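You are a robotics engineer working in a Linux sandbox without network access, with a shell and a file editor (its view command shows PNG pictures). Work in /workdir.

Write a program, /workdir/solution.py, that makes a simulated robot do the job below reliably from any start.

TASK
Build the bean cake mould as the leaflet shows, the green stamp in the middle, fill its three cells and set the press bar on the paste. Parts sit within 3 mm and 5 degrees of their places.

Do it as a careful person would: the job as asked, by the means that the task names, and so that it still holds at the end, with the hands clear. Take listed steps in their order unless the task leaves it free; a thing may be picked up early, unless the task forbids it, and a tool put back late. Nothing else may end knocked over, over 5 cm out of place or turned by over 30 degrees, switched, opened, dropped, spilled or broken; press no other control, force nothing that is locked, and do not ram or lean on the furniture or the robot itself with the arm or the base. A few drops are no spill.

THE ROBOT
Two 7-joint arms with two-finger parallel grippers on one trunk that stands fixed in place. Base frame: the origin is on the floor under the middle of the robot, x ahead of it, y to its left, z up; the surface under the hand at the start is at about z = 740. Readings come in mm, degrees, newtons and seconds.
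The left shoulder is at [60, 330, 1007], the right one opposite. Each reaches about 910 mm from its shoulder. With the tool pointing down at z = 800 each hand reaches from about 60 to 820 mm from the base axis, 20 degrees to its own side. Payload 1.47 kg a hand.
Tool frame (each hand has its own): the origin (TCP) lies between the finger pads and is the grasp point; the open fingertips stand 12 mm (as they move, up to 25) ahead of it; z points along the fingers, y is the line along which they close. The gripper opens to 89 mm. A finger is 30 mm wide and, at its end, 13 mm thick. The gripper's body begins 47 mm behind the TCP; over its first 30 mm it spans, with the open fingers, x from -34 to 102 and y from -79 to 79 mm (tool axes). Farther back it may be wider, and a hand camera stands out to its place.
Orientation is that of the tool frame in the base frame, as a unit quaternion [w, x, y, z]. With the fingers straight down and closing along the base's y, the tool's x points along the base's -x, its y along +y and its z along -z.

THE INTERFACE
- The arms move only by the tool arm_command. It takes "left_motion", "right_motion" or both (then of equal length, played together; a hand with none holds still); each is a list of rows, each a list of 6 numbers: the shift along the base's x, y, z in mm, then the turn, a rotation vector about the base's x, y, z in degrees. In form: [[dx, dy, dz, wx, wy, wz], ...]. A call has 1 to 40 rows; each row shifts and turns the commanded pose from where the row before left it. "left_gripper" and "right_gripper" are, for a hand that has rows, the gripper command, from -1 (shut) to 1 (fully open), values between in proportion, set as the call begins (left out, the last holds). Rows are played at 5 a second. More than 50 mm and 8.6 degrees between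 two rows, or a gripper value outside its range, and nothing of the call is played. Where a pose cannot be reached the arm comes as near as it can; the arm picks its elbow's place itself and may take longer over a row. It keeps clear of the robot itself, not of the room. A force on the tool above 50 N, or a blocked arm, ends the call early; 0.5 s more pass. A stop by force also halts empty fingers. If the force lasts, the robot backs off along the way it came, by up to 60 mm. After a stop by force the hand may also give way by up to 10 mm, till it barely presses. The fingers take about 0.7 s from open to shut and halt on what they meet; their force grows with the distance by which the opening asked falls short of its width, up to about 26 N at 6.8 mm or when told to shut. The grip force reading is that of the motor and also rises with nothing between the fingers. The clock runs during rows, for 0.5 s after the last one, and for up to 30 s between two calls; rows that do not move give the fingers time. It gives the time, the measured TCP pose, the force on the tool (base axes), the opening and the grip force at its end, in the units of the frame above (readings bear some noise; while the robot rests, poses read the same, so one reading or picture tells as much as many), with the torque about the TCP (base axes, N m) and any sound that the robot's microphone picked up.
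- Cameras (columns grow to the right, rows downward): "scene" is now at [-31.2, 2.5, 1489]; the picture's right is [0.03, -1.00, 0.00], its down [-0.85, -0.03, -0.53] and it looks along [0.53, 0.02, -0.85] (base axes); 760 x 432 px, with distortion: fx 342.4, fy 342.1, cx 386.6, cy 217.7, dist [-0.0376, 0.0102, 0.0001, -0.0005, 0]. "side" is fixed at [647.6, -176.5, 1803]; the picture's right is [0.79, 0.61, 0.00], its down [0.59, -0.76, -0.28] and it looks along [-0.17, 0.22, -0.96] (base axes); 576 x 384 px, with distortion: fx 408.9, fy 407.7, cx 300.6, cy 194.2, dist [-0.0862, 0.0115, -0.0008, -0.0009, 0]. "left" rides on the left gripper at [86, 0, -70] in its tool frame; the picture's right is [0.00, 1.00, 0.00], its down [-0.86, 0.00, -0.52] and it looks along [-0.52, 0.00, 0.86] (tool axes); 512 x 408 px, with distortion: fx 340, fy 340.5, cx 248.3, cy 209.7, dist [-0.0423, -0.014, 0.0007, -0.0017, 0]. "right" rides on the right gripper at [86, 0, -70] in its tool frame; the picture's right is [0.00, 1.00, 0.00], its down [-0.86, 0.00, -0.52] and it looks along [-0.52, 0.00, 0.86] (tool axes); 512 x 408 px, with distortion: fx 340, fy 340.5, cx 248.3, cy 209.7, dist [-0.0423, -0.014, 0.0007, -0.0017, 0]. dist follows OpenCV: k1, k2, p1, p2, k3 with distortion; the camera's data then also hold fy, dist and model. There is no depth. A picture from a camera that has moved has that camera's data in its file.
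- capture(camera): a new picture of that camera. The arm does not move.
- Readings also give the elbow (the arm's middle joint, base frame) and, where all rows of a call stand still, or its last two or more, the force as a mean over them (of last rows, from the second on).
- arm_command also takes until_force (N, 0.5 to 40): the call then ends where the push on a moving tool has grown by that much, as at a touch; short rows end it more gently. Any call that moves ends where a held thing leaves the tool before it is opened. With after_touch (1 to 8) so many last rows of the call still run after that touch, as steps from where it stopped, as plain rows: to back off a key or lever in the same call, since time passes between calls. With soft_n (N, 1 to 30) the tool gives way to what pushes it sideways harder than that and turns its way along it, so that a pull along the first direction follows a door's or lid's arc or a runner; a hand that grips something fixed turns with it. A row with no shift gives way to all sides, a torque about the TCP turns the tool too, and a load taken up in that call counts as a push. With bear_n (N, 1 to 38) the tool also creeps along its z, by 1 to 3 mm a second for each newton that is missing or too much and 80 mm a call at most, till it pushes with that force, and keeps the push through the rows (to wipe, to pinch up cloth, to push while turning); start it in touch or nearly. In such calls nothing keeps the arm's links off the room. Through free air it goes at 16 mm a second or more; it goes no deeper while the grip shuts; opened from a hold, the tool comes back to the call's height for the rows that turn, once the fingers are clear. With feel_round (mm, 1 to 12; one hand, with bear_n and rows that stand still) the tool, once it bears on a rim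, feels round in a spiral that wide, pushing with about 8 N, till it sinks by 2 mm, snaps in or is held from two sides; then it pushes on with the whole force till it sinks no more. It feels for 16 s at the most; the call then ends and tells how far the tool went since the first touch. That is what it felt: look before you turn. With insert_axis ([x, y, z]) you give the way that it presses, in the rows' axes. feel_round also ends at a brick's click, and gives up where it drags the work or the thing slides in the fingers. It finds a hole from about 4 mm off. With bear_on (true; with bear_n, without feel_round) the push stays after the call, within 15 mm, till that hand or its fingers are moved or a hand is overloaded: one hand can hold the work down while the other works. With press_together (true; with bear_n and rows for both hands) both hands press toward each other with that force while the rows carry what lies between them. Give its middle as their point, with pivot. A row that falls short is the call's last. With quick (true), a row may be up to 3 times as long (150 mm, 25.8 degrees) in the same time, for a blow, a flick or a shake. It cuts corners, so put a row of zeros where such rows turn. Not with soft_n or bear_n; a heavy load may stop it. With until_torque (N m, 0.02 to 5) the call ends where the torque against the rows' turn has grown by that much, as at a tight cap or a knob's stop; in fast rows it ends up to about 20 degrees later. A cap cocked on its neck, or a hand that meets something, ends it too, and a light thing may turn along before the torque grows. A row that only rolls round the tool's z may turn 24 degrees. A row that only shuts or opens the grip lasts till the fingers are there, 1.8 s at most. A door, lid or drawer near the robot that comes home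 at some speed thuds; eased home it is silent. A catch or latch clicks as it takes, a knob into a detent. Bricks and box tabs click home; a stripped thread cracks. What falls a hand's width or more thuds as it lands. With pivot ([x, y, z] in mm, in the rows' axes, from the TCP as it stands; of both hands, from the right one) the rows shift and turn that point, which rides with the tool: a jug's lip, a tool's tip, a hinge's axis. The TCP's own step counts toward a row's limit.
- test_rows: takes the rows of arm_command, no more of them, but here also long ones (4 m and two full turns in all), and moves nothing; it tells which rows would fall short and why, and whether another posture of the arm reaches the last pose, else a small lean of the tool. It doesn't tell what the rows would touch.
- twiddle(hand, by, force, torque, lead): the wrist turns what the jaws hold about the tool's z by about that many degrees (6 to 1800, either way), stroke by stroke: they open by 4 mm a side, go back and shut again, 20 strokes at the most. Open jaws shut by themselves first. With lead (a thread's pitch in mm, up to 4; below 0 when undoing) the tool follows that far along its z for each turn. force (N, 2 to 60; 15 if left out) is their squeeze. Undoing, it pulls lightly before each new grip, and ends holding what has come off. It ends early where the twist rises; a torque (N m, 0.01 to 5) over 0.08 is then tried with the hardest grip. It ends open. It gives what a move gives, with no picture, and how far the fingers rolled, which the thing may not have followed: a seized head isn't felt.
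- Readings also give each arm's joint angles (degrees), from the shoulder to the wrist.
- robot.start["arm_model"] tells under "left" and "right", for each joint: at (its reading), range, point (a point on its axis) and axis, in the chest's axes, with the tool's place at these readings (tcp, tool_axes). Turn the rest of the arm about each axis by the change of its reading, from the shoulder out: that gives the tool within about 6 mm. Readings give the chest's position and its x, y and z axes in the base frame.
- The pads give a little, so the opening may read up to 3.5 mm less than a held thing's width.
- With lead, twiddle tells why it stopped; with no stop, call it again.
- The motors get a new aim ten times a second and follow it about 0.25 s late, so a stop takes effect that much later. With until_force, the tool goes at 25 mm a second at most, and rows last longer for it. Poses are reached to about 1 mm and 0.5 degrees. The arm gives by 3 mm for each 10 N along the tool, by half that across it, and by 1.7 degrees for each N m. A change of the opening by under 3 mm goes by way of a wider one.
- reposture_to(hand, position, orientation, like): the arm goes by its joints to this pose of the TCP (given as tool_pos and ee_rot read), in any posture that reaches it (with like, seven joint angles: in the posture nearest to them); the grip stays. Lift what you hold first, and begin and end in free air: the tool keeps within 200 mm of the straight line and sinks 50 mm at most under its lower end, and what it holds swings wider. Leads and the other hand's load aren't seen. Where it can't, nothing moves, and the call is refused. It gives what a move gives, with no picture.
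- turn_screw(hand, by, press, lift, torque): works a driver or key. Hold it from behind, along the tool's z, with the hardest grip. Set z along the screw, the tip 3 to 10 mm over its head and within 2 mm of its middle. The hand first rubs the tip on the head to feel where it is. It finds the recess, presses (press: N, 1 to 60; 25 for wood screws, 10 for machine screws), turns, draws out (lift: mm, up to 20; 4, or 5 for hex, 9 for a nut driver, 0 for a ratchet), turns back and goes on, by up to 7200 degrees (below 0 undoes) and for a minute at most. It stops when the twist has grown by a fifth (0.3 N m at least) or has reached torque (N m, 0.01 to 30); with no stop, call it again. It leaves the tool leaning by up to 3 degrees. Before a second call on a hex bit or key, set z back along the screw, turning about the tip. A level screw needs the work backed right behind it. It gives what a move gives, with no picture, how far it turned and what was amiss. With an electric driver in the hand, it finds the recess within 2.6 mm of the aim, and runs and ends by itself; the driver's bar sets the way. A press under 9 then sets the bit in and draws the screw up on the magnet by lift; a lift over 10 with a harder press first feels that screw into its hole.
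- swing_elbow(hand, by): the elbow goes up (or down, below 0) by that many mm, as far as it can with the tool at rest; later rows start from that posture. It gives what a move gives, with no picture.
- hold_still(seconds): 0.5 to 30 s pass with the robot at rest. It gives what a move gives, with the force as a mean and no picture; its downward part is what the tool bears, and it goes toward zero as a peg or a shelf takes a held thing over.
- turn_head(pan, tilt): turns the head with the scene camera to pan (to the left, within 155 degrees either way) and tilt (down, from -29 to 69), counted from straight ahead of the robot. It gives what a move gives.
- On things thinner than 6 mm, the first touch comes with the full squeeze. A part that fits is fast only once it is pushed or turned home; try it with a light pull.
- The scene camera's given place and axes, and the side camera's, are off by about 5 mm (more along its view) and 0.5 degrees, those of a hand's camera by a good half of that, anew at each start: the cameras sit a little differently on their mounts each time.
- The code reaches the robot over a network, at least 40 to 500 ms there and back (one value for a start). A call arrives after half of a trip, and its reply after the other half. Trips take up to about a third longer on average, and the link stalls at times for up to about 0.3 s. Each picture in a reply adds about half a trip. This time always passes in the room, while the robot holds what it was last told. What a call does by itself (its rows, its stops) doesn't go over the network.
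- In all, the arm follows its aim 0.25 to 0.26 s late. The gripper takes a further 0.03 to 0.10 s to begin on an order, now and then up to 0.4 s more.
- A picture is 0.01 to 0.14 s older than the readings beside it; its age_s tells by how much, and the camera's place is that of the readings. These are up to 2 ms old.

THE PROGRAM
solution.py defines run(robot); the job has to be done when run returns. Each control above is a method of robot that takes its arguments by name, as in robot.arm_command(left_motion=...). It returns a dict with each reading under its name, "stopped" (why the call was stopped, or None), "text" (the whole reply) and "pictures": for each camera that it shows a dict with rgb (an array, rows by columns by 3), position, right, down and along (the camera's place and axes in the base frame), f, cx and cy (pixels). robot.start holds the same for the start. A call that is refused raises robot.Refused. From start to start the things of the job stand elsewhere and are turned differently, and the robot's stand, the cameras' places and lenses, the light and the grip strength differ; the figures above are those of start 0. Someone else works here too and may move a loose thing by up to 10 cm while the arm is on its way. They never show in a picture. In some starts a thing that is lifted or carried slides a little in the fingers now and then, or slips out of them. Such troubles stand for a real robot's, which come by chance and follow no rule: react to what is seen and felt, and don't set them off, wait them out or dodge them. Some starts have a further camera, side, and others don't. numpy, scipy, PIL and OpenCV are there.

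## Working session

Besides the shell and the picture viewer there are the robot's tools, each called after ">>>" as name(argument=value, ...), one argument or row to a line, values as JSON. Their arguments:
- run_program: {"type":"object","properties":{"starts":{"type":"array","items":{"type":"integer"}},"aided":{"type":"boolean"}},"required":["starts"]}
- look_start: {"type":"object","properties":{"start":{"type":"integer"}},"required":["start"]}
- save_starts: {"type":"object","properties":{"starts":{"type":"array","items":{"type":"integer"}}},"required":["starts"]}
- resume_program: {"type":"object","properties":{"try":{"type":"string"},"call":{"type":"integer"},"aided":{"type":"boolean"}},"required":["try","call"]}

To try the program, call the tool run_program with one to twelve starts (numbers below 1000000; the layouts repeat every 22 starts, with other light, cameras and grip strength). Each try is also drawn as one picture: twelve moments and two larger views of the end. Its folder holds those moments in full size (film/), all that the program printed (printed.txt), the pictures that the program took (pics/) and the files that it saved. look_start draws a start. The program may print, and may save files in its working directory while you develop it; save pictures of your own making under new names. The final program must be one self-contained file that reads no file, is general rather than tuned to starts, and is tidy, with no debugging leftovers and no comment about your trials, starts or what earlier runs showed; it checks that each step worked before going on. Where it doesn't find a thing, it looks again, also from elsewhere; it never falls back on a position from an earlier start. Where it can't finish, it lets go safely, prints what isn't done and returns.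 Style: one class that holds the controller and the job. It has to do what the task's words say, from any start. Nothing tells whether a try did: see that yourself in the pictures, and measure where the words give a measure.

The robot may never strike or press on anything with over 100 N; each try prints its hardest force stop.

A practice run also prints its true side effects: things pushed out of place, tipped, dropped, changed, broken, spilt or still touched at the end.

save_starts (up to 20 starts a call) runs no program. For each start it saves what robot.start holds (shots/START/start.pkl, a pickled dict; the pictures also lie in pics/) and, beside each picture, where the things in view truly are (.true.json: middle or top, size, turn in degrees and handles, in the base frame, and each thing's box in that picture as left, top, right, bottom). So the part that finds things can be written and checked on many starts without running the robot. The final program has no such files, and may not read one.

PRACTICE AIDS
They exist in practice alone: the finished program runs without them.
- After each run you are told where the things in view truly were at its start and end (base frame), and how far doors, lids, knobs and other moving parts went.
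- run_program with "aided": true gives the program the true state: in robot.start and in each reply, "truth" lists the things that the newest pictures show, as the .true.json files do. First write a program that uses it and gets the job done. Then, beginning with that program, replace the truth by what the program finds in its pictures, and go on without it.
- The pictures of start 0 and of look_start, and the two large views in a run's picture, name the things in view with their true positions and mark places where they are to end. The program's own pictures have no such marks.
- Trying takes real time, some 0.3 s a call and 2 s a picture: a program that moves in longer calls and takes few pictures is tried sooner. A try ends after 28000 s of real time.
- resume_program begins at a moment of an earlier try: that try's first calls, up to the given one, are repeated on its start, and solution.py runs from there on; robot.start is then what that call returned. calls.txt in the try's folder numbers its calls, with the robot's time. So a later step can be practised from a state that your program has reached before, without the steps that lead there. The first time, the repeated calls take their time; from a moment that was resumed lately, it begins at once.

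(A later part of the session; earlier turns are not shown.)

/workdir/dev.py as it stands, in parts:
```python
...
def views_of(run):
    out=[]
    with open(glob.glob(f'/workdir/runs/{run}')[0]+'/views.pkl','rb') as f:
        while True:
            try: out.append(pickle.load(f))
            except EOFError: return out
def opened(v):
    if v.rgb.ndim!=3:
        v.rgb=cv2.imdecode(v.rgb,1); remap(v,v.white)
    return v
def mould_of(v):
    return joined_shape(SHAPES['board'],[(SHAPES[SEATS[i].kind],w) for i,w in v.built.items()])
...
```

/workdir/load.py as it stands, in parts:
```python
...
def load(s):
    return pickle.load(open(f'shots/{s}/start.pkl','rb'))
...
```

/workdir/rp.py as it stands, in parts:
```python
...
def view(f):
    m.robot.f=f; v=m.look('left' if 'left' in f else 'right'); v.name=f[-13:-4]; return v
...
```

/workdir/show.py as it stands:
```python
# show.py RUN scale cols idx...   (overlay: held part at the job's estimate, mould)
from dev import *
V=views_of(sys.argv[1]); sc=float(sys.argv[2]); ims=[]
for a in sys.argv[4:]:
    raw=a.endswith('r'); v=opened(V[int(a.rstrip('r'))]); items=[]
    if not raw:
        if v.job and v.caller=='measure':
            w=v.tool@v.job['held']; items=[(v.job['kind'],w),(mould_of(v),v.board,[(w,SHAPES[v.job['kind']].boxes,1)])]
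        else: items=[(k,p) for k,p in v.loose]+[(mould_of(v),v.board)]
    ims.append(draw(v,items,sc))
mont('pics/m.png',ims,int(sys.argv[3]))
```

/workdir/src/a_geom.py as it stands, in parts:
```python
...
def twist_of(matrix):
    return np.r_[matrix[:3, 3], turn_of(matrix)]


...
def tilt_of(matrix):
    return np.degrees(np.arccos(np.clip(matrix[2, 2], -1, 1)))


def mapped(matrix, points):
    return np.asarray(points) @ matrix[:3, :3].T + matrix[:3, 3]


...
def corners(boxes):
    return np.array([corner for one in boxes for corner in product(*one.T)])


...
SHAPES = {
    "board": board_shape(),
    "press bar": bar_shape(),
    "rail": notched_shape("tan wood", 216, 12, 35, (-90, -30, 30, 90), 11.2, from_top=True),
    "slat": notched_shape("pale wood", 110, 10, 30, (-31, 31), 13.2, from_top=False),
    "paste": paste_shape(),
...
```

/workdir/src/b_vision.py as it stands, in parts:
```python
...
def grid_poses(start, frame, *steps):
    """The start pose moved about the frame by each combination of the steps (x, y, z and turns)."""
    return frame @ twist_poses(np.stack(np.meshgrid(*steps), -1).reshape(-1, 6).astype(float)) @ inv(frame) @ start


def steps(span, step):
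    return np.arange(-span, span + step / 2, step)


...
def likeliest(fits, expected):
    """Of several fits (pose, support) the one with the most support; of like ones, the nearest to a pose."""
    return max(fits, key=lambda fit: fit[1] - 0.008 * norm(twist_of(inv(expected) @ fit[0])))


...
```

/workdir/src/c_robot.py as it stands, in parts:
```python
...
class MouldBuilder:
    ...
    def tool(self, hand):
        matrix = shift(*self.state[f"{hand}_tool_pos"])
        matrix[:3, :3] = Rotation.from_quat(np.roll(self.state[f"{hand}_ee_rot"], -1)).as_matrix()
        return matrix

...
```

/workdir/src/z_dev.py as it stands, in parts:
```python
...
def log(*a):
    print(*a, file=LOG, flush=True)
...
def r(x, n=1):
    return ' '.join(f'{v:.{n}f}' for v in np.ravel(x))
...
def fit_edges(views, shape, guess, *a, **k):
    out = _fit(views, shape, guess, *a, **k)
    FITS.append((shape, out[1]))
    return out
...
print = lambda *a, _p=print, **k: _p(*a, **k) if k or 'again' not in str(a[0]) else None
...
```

View /workdir/pics/m.png

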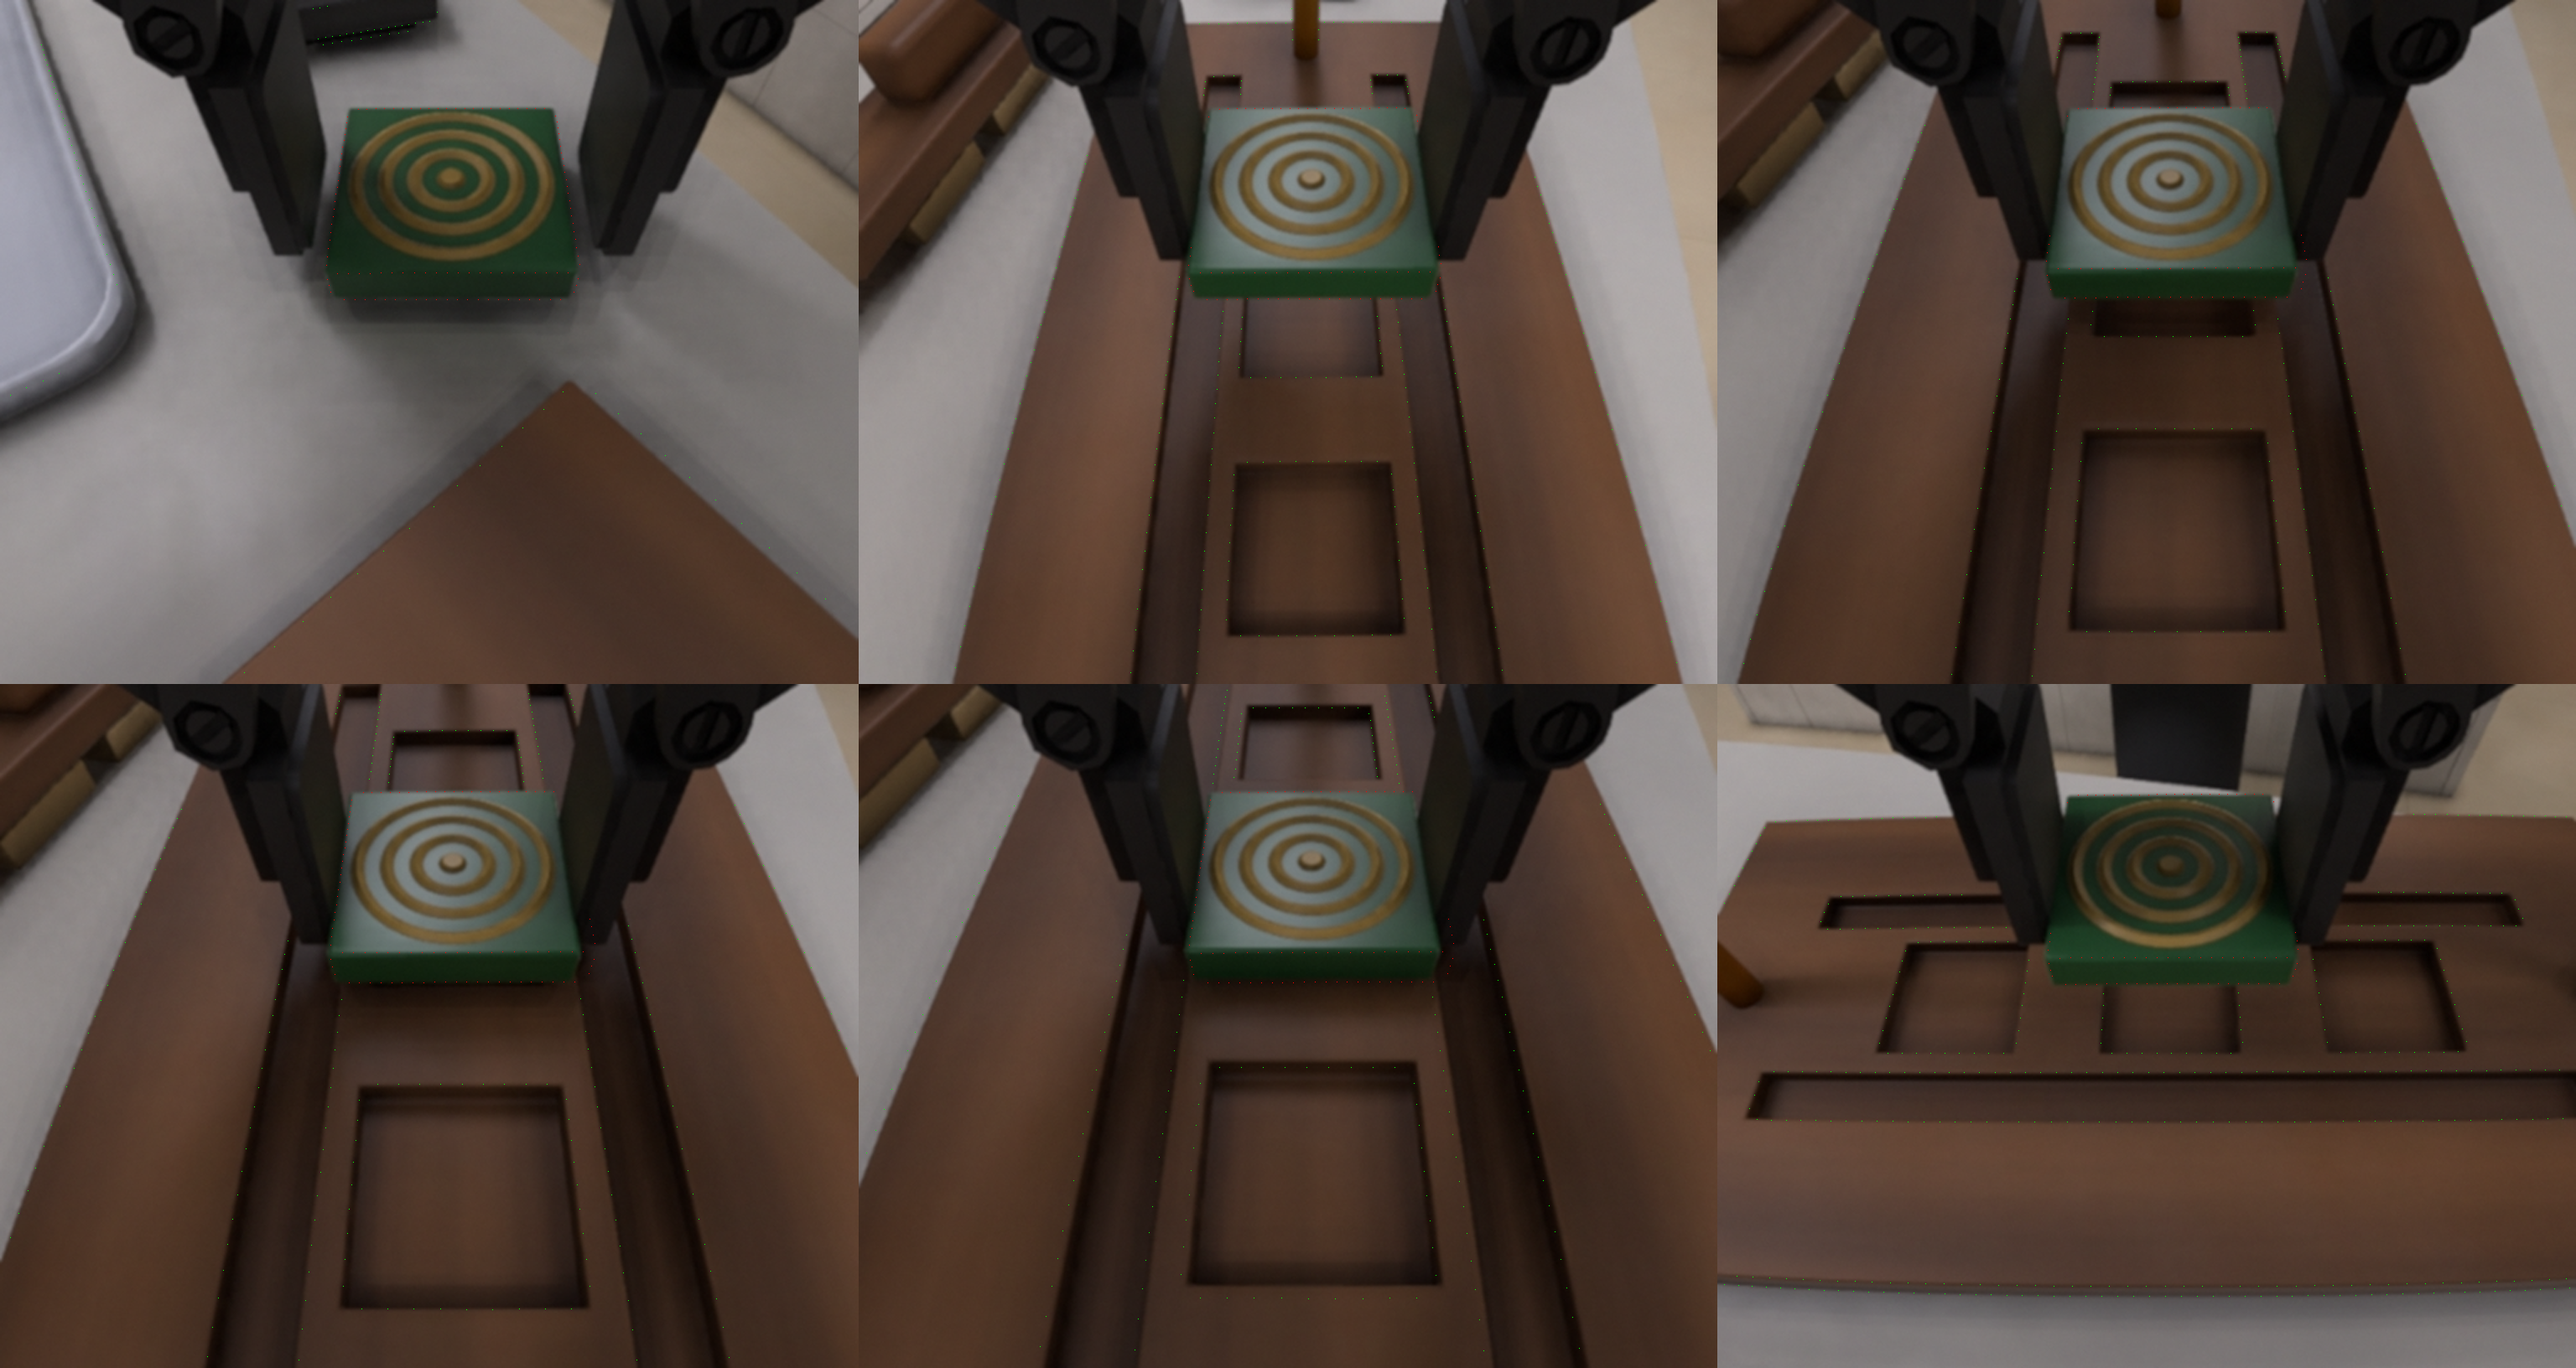

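```bash
cd /workdir; cat > t43.py <<'E'
import glob,re,collections,numpy as np
S={'stamp':5,'rail':5,'slat':30,'paste':20,'bar':42}
cnt=collections.Counter(); 
for f in sorted(glob.glob('runs/03[0-7]_start*/log.txt')+glob.glob('runs/02[79]_start*/log.txt')):
    txt=open(f).read()
    for blk in txt.split('TAKE ')[1:]:
        kind=re.match(r'(.*?) (left|right)',blk).group(1).split()[-1]
        seq=[]
        for l in blk.split('\n'):
            m=re.match(r'  meas #\d+ v\d+ off (\S+) (\S+) (\S+) .*held (\S+) (\S+) (\S+) (\S+) (\S+) (\S+)',l)
            if m: seq.append('%.0f'%float(m.group(3)))
            elif 'since the first touch' in l: seq.append('F')
            elif 'SETBACK' in l: seq.append('SB:'+l.split('#')[0][10:]); break
            elif 'SEATED' in l: break
        n=len(seq)
        if n>=4:
            cnt[kind,min(n,8)]+=1
            if n>6: print(f[5:18],kind,' '.join(seq[2:]))
print(sorted(cnt.items()))
E
python3 t43.py
```

```text
030_start1018 slat 33 16 F 2 33 20 F 4 30 21 F 3 32 20 F 2 SB:it does not go in 
030_start1022 rail 7 2 2 4 2 F -0
030_start1022 slat 32 13 F 13 33 14 11 31 12 12 31 12 11 SB:it does not go in 
030_start1022 slat 32 11 10 29 10 9 30 10 9 28 9 10 SB:it does not go in 
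030_start1022 slat 32 13 10 30 11 9 29 10 10 30 10 10 SB:it does not go in 
030_start1022 slat 33 10 9 30 9 10 30 11 10 29 10 10 SB:it does not go in 
030_start1022 slat 33 9 9 29 9 10 30 10 10 29 10 10 SB:it does not go in 
030_start1022 slat 33 14 13 31 13 12 30 11 11 28 10 10 SB:it does not go in 
030_start1022 slat 33 14 12 30 13 12 30 12 11 30 11 10 SB:it does not go in 
030_start1022 slat 32 10 9 30 9 10 30 11 10 31 10 10 SB:it does not go in 
036_start1024 paste 20 8 20 2 24 1
036_start1031 slat 34 2 F 3 32 2 1
036_start1031 slat 33 1 F 3 32 2 0
037_start1038 slat 34 18 F 5 34 22 21 31 23 F 9 31 22 F 9 SB:it does not go in 
037_start1038 slat 36 17 3 31 17 33 18 F 6 33 22 SB:it does not go in 
037_start1038 slat 34 19 F 2 33 4 2
037_start1040 stamp 8 8 F 3 9 8 F 4 9 8 9 9 7 F 4 SB:it does not go in 
037_start1046 paste 23 7 25 4 23 3 23 2 SB:it does not go in 
[(('bar', 4), 43), (('bar', 5), 2), (('bar', 6), 4), (('paste', 4), 146), (('paste', 6), 1), (('paste', 8), 2), (('rail', 4), 89), (('rail', 6), 9), (('rail', 8), 1), (('slat', 4), 133), (('slat', 5), 28), (('slat', 6), 33), (('slat', 8), 14), (('stamp', 4), 96), (('stamp', 5), 4), (('stamp', 6), 47), (('stamp', 8), 1)]
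```

```bash
cd /workdir; cat > t44.py <<'E'
from dev import *
import collections
from multiprocessing import Pool
KEY={'green':'ring','red':'flower','black':'lattice','press':'press'}
def fit(view,shape,held,mould,spread=(3, 0.5, 3, 0.1, 3, 0.3)):
    guess=view.tool@held
    fits = [fit_edges([view], shape, guess, view.tool, spread, mould, reaches) for reaches in ((1.0, 0.8, 0.5, 0.5), (2.5, 1.5, 0.8, 0.5, 0.5))]
    if likeliest(fits, guess)[1] < 0.85:
        slides = grid_poses(guess, view.tool, steps(8, 4), 0, (0, 4, 8), 0, steps(8, 8), 0)
        fits += [fit_edges([view], shape, slid, view.tool, spread, mould, (2.5, 1.5, 0.8, 0.5)) for slid in slides]
    where,s=likeliest(fits,guess)
    return (inv(view.tool)@where if s>0.7 else held),s
MARG=(1.0,-1.0)
def one(d):
    V=views_of(d[5:]); out=[]; last=None
    for i,v in enumerate(V):
        if v.caller!='measure' or not v.job: 
            if v.caller=='take': last=None
            continue
        kind=v.job['kind']; sh=SHAPES[kind]; opened(v)
        if last is None: last={m:v.job['held'] for m in MARG}
        key=KEY.get(kind.split()[0],kind); row=[]
        for m in MARG:
            v.hand=[(v.hand[0][0],v.hand[0][1],m)]
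            last[m],s=fit(v,sh,last[m],[(v.board,mould_of(v).boxes,-0.5)])
            c=mapped(v.tool@last[m],corners(sh.boxes).min(0)/2+corners(sh.boxes).max(0)/2)
            T=[t for t in v.truth or [] if key in t['name'] and 'tray' not in t['name']]
            e=min((c-np.array(t['centre']) for t in T),key=norm) if T else np.full(3,np.nan)
            row.append(np.r_[v.tool[:3,:3].T@e,s,twist_of(last[m]@v.job['hold'])])
        out.append((d[5:],i,kind,np.array(row)))
    return out
if __name__=='__main__':
    cv2.setNumThreads(1)
    with Pool(2) as p: R=sum(p.map(one,sorted(glob.glob('runs/03[67]_start*'))),[])
    pickle.dump(R,open('t44.pkl','wb'))
E
OMP_NUM_THREADS=1 OPENBLAS_NUM_THREADS=1 timeout 570 python3 t44.py; cat > t45.py <<'E'
import pickle,numpy as np,collections
np.set_printoptions(precision=2,suppress=True,linewidth=200)
R=pickle.load(open('t44.pkl','rb'))
for kind in sorted({r[2] for r in R}):
    A=np.array([r[3] for r in R if r[2]==kind]); A=A[np.linalg.norm(A[:,0,:3],axis=1)<12]
    for m in range(A.shape[1]):
        e=A[:,m,:3]; n=np.linalg.norm(e-np.median(e,0),axis=1)
        print(kind,m,len(A),'med',np.median(e,0),'sd',e.std(0),'pct',np.percentile(n,[50,90,99,100]),'sup',np.percentile(A[:,m,3],[1,10,50]))
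E
python3 t45.py
```

```text
black stamp 0 102 med [-0.56  0.05  1.45] sd [0.5  0.41 0.41] pct [0.67 1.12 1.42 1.5 ] sup [0.89 0.96 0.99]
black stamp 1 102 med [-0.84  0.04  1.86] sd [0.76 0.42 0.63] pct [0.86 1.63 2.35 2.61] sup [0.86 0.89 0.97]
green stamp 0 109 med [-0.01  0.22  1.  ] sd [0.62 0.49 0.64] pct [0.75 1.23 3.56 4.76] sup [0.87 0.95 0.99]
green stamp 1 109 med [-0.52  0.15  1.29] sd [1.08 0.44 0.8 ] pct [0.93 2.47 3.2  3.24] sup [0.81 0.84 0.88]
paste 0 290 med [0.19 0.12 0.39] sd [0.62 0.5  0.77] pct [0.72 1.16 4.87 6.56] sup [0.61 0.93 0.98]
paste 1 290 med [0.13 0.13 0.47] sd [0.74 0.53 0.77] pct [0.69 1.19 4.1  8.04] sup [0.58 0.86 0.93]
press bar 0 95 med [-0.28  0.14  0.91] sd [0.43 0.5  0.7 ] pct [0.71 1.29 2.96 3.63] sup [0.71 0.85 0.94]
press bar 1 95 med [-0.3   0.12  0.93] sd [0.42 0.49 0.68] pct [0.67 1.2  2.87 3.4 ] sup [0.71 0.84 0.93]
rail 0 187 med [0.28 0.19 0.34] sd [0.54 0.52 0.45] pct [0.8  1.22 1.54 1.61] sup [0.87 0.93 0.97]
rail 1 187 med [0.28 0.22 0.37] sd [0.55 0.52 0.45] pct [0.81 1.25 1.56 1.76] sup [0.88 0.94 0.97]
red stamp 0 102 med [0.03 0.19 0.85] sd [0.52 0.37 0.55] pct [0.6 1.  1.2 5.4] sup [0.89 0.99 0.99]
red stamp 1 102 med [-0.25  0.19  1.16] sd [0.63 0.38 0.67] pct [0.69 1.3  3.34 3.51] sup [0.8  0.85 0.9 ]
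slat 0 434 med [-0.08  0.25  0.43] sd [0.68 0.61 1.38] pct [1.12 2.45 5.14 6.26] sup [0.9  0.97 0.98]
slat 1 434 med [-0.14  0.25  0.66] sd [0.65 0.6  1.15] pct [1.16 2.26 3.23 3.69] sup [0.9  0.95 0.98]
```

```bash
cd /workdir; cat > t46.py <<'E'
import pickle,numpy as np,collections
np.set_printoptions(precision=1,suppress=True,linewidth=200)
R=pickle.load(open('t44.pkl','rb'))
for r in R:
    if r[2]=='slat' and np.linalg.norm(r[3][0,:3])>3.6: print(r[0][-4:],r[1],r[3][0,:3],r[3][0,4:],'|',r[3][1,:3],r[3][1,4:])
E
python3 t46.py; python3 show.py 037_start1038 2 3 74 77 83 86 98 108
```

```text
1038 79 [ 0.8 -0.9 -3.7] [ 3.5 -0.3 -3.   0.  -3.9 -0.2] | [ 0.3 -0.9 -0.6] [ 0.6 -0.2  0.   0.   0.5 -0.2]
1038 80 [ 1.7 -0.5 -4.2] [ 4.3 -0.3 -4.3  0.  -4.8 -0.1] | [ 1.2 -0.4 -1.2] [ 1.4 -0.3 -1.3  0.  -0.3 -0.2]
1038 81 [ 1.5 -1.3 -3.9] [ 4.8 -0.3 -4.3  0.  -5.9 -0.2] | [ 0.9 -1.2 -0.8] [ 1.8 -0.3 -1.4  0.  -1.3 -0.3]
1038 82 [ 1.2 -0.9 -3.8] [ 5.  -0.3 -4.   0.  -6.5 -0.3] | [ 0.5 -0.8 -0.6] [ 1.9 -0.2 -0.9  0.  -2.  -0.4]
1038 83 [ 1.5 -0.1 -4.5] [ 5.4 -0.3 -4.9  0.  -6.5 -0.2] | [ 0.7 -0.  -1.3] [ 2.1 -0.2 -1.9  0.  -1.8 -0.3]
1038 84 [ 2.  -0.3 -5.5] [ 5.7 -0.3 -5.1  0.  -7.1 -0.2] | [ 1.1 -0.2 -1.2] [ 1.2 -0.3 -1.1  0.  -0.3 -0.3]
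1038 85 [ 1.3 -1.  -4. ] [ 5.4 -0.3 -3.5  0.  -7.3 -0.2] | [ 0.6 -0.9 -0.9] [ 2.1 -0.3 -0.6  0.  -2.5 -0.3]
1038 86 [ 0.8 -1.1 -5. ] [ 5.5 -0.4 -4.5  0.  -7.  -0.2] | [ 0.  -1.  -1.8] [ 2.1 -0.2 -1.4  0.  -2.1 -0.4]
1038 87 [ 1.7 -0.6 -4.7] [ 5.6 -0.4 -4.7  0.  -7.  -0.2] | [ 0.9 -0.6 -1. ] [ 1.5 -0.3 -1.2  0.  -0.8 -0.4]
1038 107 [ 1.  -0.1 -4.2] [ 3.7 -0.4 -4.4  0.  -4.8 -0.3] | [ 0.6 -0.1 -1.8] [ 1.3 -0.4 -2.1  0.  -1.1 -0.3]
1038 108 [ 0.7 -0.4 -3.8] [ 3.9 -0.3 -3.9  0.  -5.6 -0.4] | [ 0.2 -0.4 -1.5] [ 1.6 -0.3 -1.6  0.  -2.3 -0.4]
1038 109 [ 1.6 -0.6 -4.6] [ 4.5 -0.3 -4.5  0.  -6.5 -0.3] | [ 1.  -0.5 -1.9] [ 1.8 -0.3 -2.   0.  -2.5 -0.4]
```

View /workdir/pics/m.png

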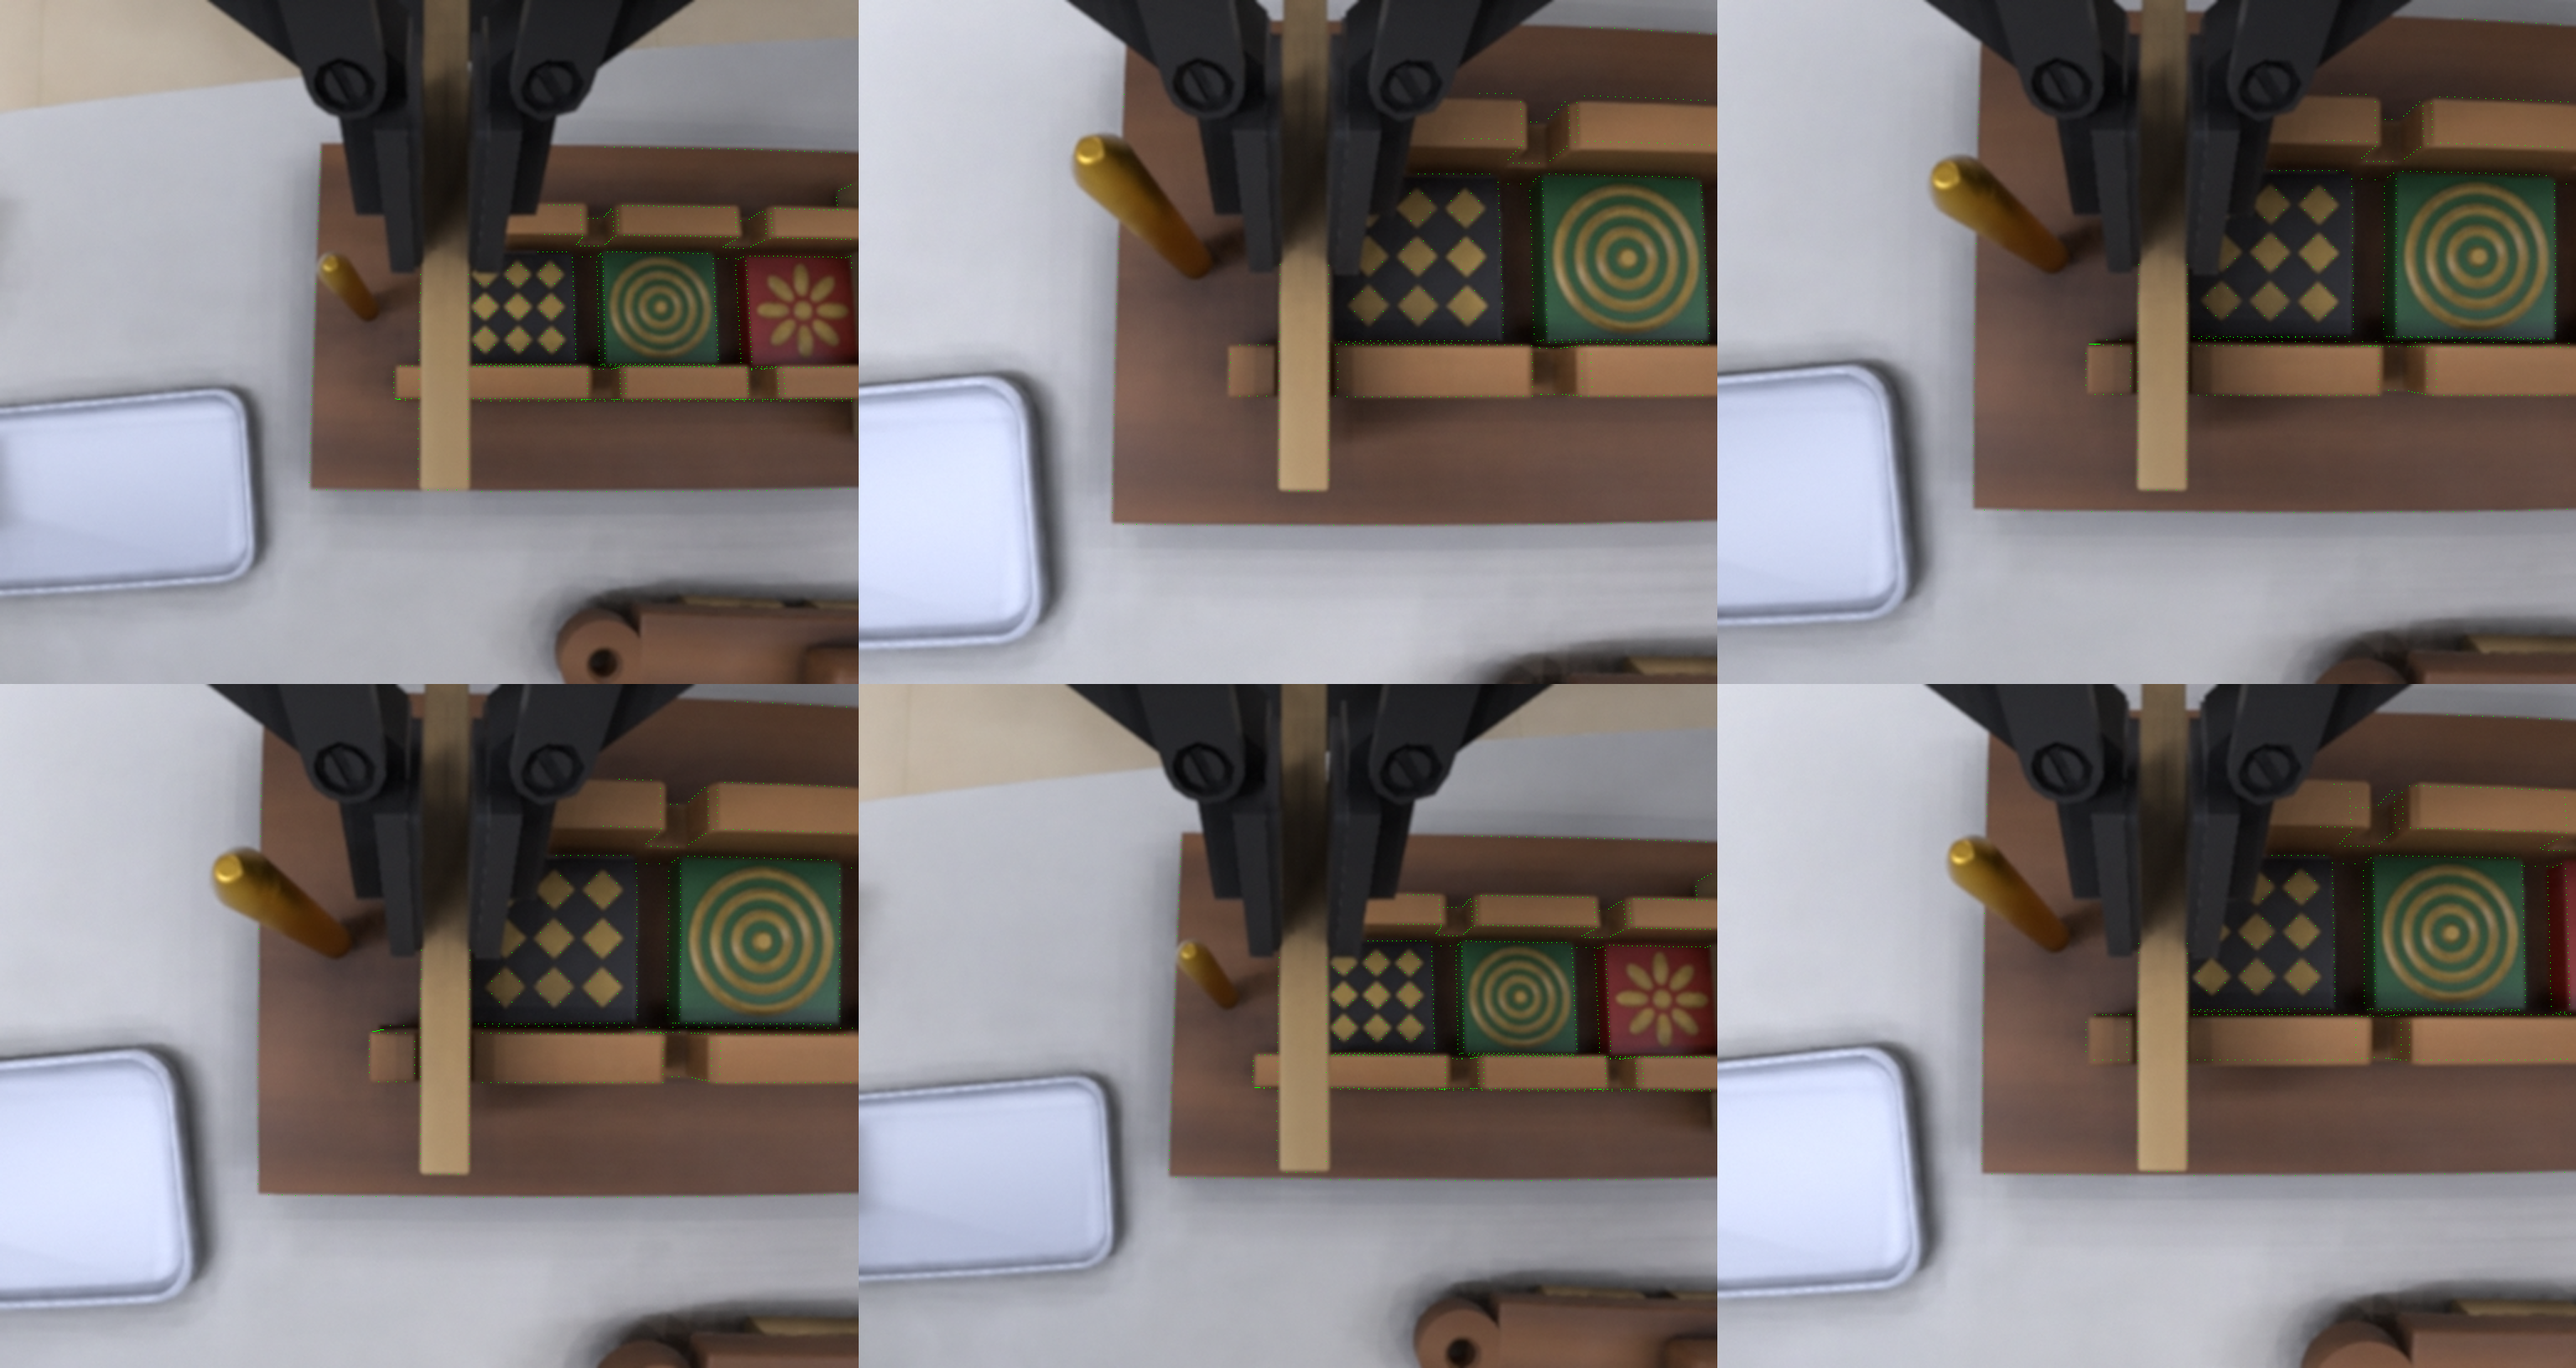

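```bash
cd /workdir; cat > t47.py <<'E'
from dev import *
KEY={'green':'ring','red':'flower','black':'lattice','press':'press'}
G=[]
for d in sorted(glob.glob('runs/03[067]_start*')+glob.glob('runs/02[79]_start*')):
    V=views_of(d[5:]); cur=None
    for i,v in enumerate(V):
        if v.caller=='take': cur=None
        if v.caller!='measure' or not v.job or not v.truth: continue
        kind=v.job['kind']; sh=SHAPES[kind]; key=KEY.get(kind.split()[0],kind)
        if cur is None: cur=dict(run=d[5:],kind=kind,held=v.job['held'],hold=v.job['hold'],cant=not np.allclose(v.job['hold'],v.job['take']),idx=[],err=[],true=[],tilt=[]); G.append(cur)
        c=mapped(v.tool@cur['held'],corners(sh.boxes).min(0)/2+corners(sh.boxes).max(0)/2)
        T=[t for t in v.truth if key in t['name'] and 'tray' not in t['name']]
        if not T: continue
        t=min(T,key=lambda t:norm(c-t['centre']))
        cur['idx'].append(i); cur['true'].append(t['centre']); cur['tilt'].append((t['tilt'],tilt_of(v.tool@cur['held']))); cur['err'].append(np.array(t['centre'])-c if 0 else (v.tool@cur['held'])[:3,:3].T@(np.array(t['centre'])-c))
pickle.dump(G,open('t47.pkl','wb'))
print(len(G)); np.set_printoptions(precision=1)
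for kind in sorted({g['kind'] for g in G}):
    E=np.concatenate([g['err'] for g in G if g['kind']==kind and g['err']]); T=np.concatenate([g['tilt'] for g in G if g['kind']==kind and g['err']])
    print(kind,len(E),'med',np.median(E,0),'p90',np.percentile(np.abs(E-np.median(E,0)),90,axis=0),'tilt diff',np.percentile(np.abs(T[:,0]-T[:,1]),[50,90,99]))
for g in G:
    if not g['err']: continue
    E=np.array(g['err']); T=np.array(g['tilt']); n=norm(E,axis=1)
    if n.max()>3 or np.abs(T[:,0]-T[:,1]).max()>3: 
        j=n.argmax(); print(g['run'][:3],g['run'][-4:],g['kind'],'cant' if g['cant'] else '', 'first',E[0],T[0],'max',j,len(E),E[j],T[j])
E
python3 t47.py | cut -c1-160 | head -70
```

```text
647
black stamp 219 med [-0.  -0.   0.8] p90 [0.8 0.8 0.7] tilt diff [0.3 0.7 1.6]
green stamp 219 med [-0.2 -0.   0.8] p90 [0.9 0.9 1.1] tilt diff [0.2 0.7 2.4]
paste 596 med [ 0.1 -0.   0.4] p90 [0.9 0.8 1.4] tilt diff [0.3 0.6 7.4]
press bar 197 med [-0.   0.1  0.2] p90 [1.2 0.6 1. ] tilt diff [0.4 0.7 1. ]
rail 405 med [-0.   0.1  0.2] p90 [1.3 0.7 0.8] tilt diff [0.3 0.6 0.9]
red stamp 214 med [ 0.2 -0.1  0.8] p90 [0.9 0.8 1. ] tilt diff [0.3 0.7 1.6]
slat 1000 med [-0.2 -0.1  0.2] p90 [1.9 0.8 1.2] tilt diff [0.4 1.2 3.6]
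027 rt69 rail  first [-0.8  0.7 -3.4] [0.  0.3] max 3 4 [-0.1  0.6 -3.7] [0.  0.2]
027 rt70 slat  first [ 1.4  0.2 -3.2] [1.  0.8] max 1 5 [ 1.6 -0.  -3.7] [2.  1.8]
027 rt75 press bar  first [ 0.3  0.1 -3.1] [0.  0.2] max 3 4 [-0.4 -0.1 -4. ] [0.  0.2]
027 rt78 paste cant first [ 2.   1.4 -2.3] [8.  0.2] max 2 6 [ 2.1  1.5 -2.2] [8.  1.4]
029 1003 slat cant first [-1.2  0.3 -3.2] [1.  0.4] max 2 5 [-0.4 -0.1 -3.8] [0.  1.5]
030 1016 slat  first [ 0.4 -0.9 -2.3] [0.  0.2] max 2 4 [ 0.8 -0.7 -2.8] [0.  0.2]
030 1017 slat  first [-0.8 -0.4 -2.4] [1.  0.1] max 0 5 [-0.8 -0.4 -2.4] [1.  0.1]
030 1018 black stamp  first [-0.5 -0.2 -2.8] [1. 0.] max 3 4 [-0.6  0.3 -3.1] [1.  0.7]
030 1018 slat  first [-0.4 -0.3 -3.1] [0.  0.2] max 2 4 [-0.3 -0.4 -3.5] [0.  0.3]
030 1018 slat cant first [-0.2  0.1  0.5] [1.  0.3] max 1 14 [-0.9  0.2  0.6] [1.  0.3]
030 1019 paste  first [-0.1  0.2 -4.4] [1.  0.4] max 3 4 [-0.3  0.3 -4.6] [0.  1.7]
030 1019 paste  first [-0.2 -0.9 -3.9] [0.  0.4] max 2 4 [ 0.2 -0.7 -4.2] [2.  1.8]
030 1022 rail  first [-3.2  0.2  1. ] [0.  0.2] max 4 5 [-2.7  0.4  2.2] [2.  1.4]
030 1022 rail  first [-2.9  0.3  1.6] [0.  0.3] max 7 8 [-3.1  0.2  1.3] [1.  2.9]
030 1022 slat  first [ 3.  -0.4  0.6] [1.  0.3] max 9 14 [ 3.1 -0.3  0.7] [1.  1.1]
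030 1022 slat  first [2.6 0.3 0.9] [1.  0.7] max 11 14 [ 3.1 -0.3  1.1] [1.  0.9]
030 1022 slat  first [ 2.5 -0.   1.2] [0.  0.5] max 8 14 [3.  0.1 1.6] [0.  0.6]
030 1022 slat  first [-3.   0.1  0.5] [1.  0.3] max 13 14 [-3.3  0.4 -0.2] [0.  2.8]
030 1022 slat  first [-3.1  0.3  1.1] [0.  0.4] max 0 1 [-3.1  0.3  1.1] [0.  0.4]
030 1022 slat  first [-2.2  0.4  1.2] [0.  0.1] max 7 14 [-2.6  0.3  0.6] [1.  3.8]
036 1024 paste cant first [ 0.9  1.9 -2.4] [8.  0.6] max 1 8 [ 1.7  1.7 -2.2] [8.  0.6]
036 1025 rail  first [ 0.6  0.1 -4.5] [0.  0.1] max 3 4 [ 0.3 -0.3 -5.2] [0. 0.]
036 1025 slat  first [ -1.4  -0.6 -11.2] [10.  0.] max 0 4 [ -1.4  -0.6 -11.2] [10.  0.]
036 1026 green stamp  first [ 0.2 -0.1 -4.3] [0.  0.2] max 2 4 [-0.6  0.  -4.7] [0.  0.6]
036 1026 red stamp  first [ 0.4  0.1 -3. ] [2.  0.2] max 1 4 [ 0.   0.1 -3.9] [1.  1.3]
036 1030 slat  first [-1.2 -0.8 -5. ] [4.  0.6] max 2 5 [-0.8 -1.  -5.6] [2.  2.1]
036 1031 rail  first [ 0.8 -0.2 -0.5] [0.  0.4] max 3 4 [ 0.8 -0.2 -4.7] [0.  0.6]
036 1031 slat  first [ 1.1  0.7 -3.4] [1.  0.3] max 0 8 [ 1.1  0.7 -3.4] [1.  0.3]
036 1032 slat  first [-0.9  0.5 -3.2] [0.  0.2] max 2 4 [-1.5  0.7 -4.2] [2.  1.5]
036 1032 paste  first [ 0.9 -0.5 -4. ] [1.  0.6] max 3 4 [ 0.4  0.3 -4.6] [3.  3.5]
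037 1038 slat  first [-0.5  0.4 -0.1] [0.  0.3] max 5 8 [-0.2  0.7 -0.5] [2.  4.4]
037 1038 slat  first [ 2.6 -1.  -5.5] [0.  0.7] max 0 4 [ 2.6 -1.  -5.5] [0.  0.7]
037 1040 green stamp  first [-0.3 -0.4  0.7] [0.  0.2] max 12 14 [-0.8  0.6  2.4] [2.  5.2]
037 1040 slat  first [-0.7 -0.3 -4.1] [2.  0.3] max 3 5 [-0.1 -0.7 -4.2] [1.  1.9]
037 1040 slat  first [ 0.3 -1.1  0.1] [1.  0.6] max 3 4 [ 0.5 -0.4 -3.3] [0.  0.2]
037 1044 green stamp  first [-0.6 -0.5 -3.8] [1.  0.2] max 2 4 [-0.4  0.2 -4.1] [2.  3.5]
037 1044 rail  first [-1.5  0.4 -4.9] [0.  0.3] max 3 4 [-1.   0.1 -5.5] [0.  0.1]
037 1044 paste  first [ 0.6 -0.5 -2.8] [0.  0.4] max 3 4 [ 0.8 -0.6 -3.4] [0.  0.5]
037 1046 paste cant first [-1.   1.8 -3.2] [8.  0.4] max 0 10 [-1.   1.8 -3.2] [8.  0.4]
037 1047 green stamp  first [-0.2 -0.2 -3.3] [0.  0.1] max 0 4 [-0.2 -0.2 -3.3] [0.  0.1]
037 1047 rail  first [-0.5  0.2 -3.4] [0.  0.1] max 3 4 [-0.2 -0.2 -3.4] [0.  0.4]
037 1047 slat  first [ 0.4 -0.1  0.2] [1.  0.3] max 2 4 [-0.4  0.5 -3.9] [0.  1.8]
037 1047 paste  first [ 0.5  0.  -3.4] [1.  0.6] max 3 4 [ 0.5 -0.2 -3.5] [2.  3.6]
```

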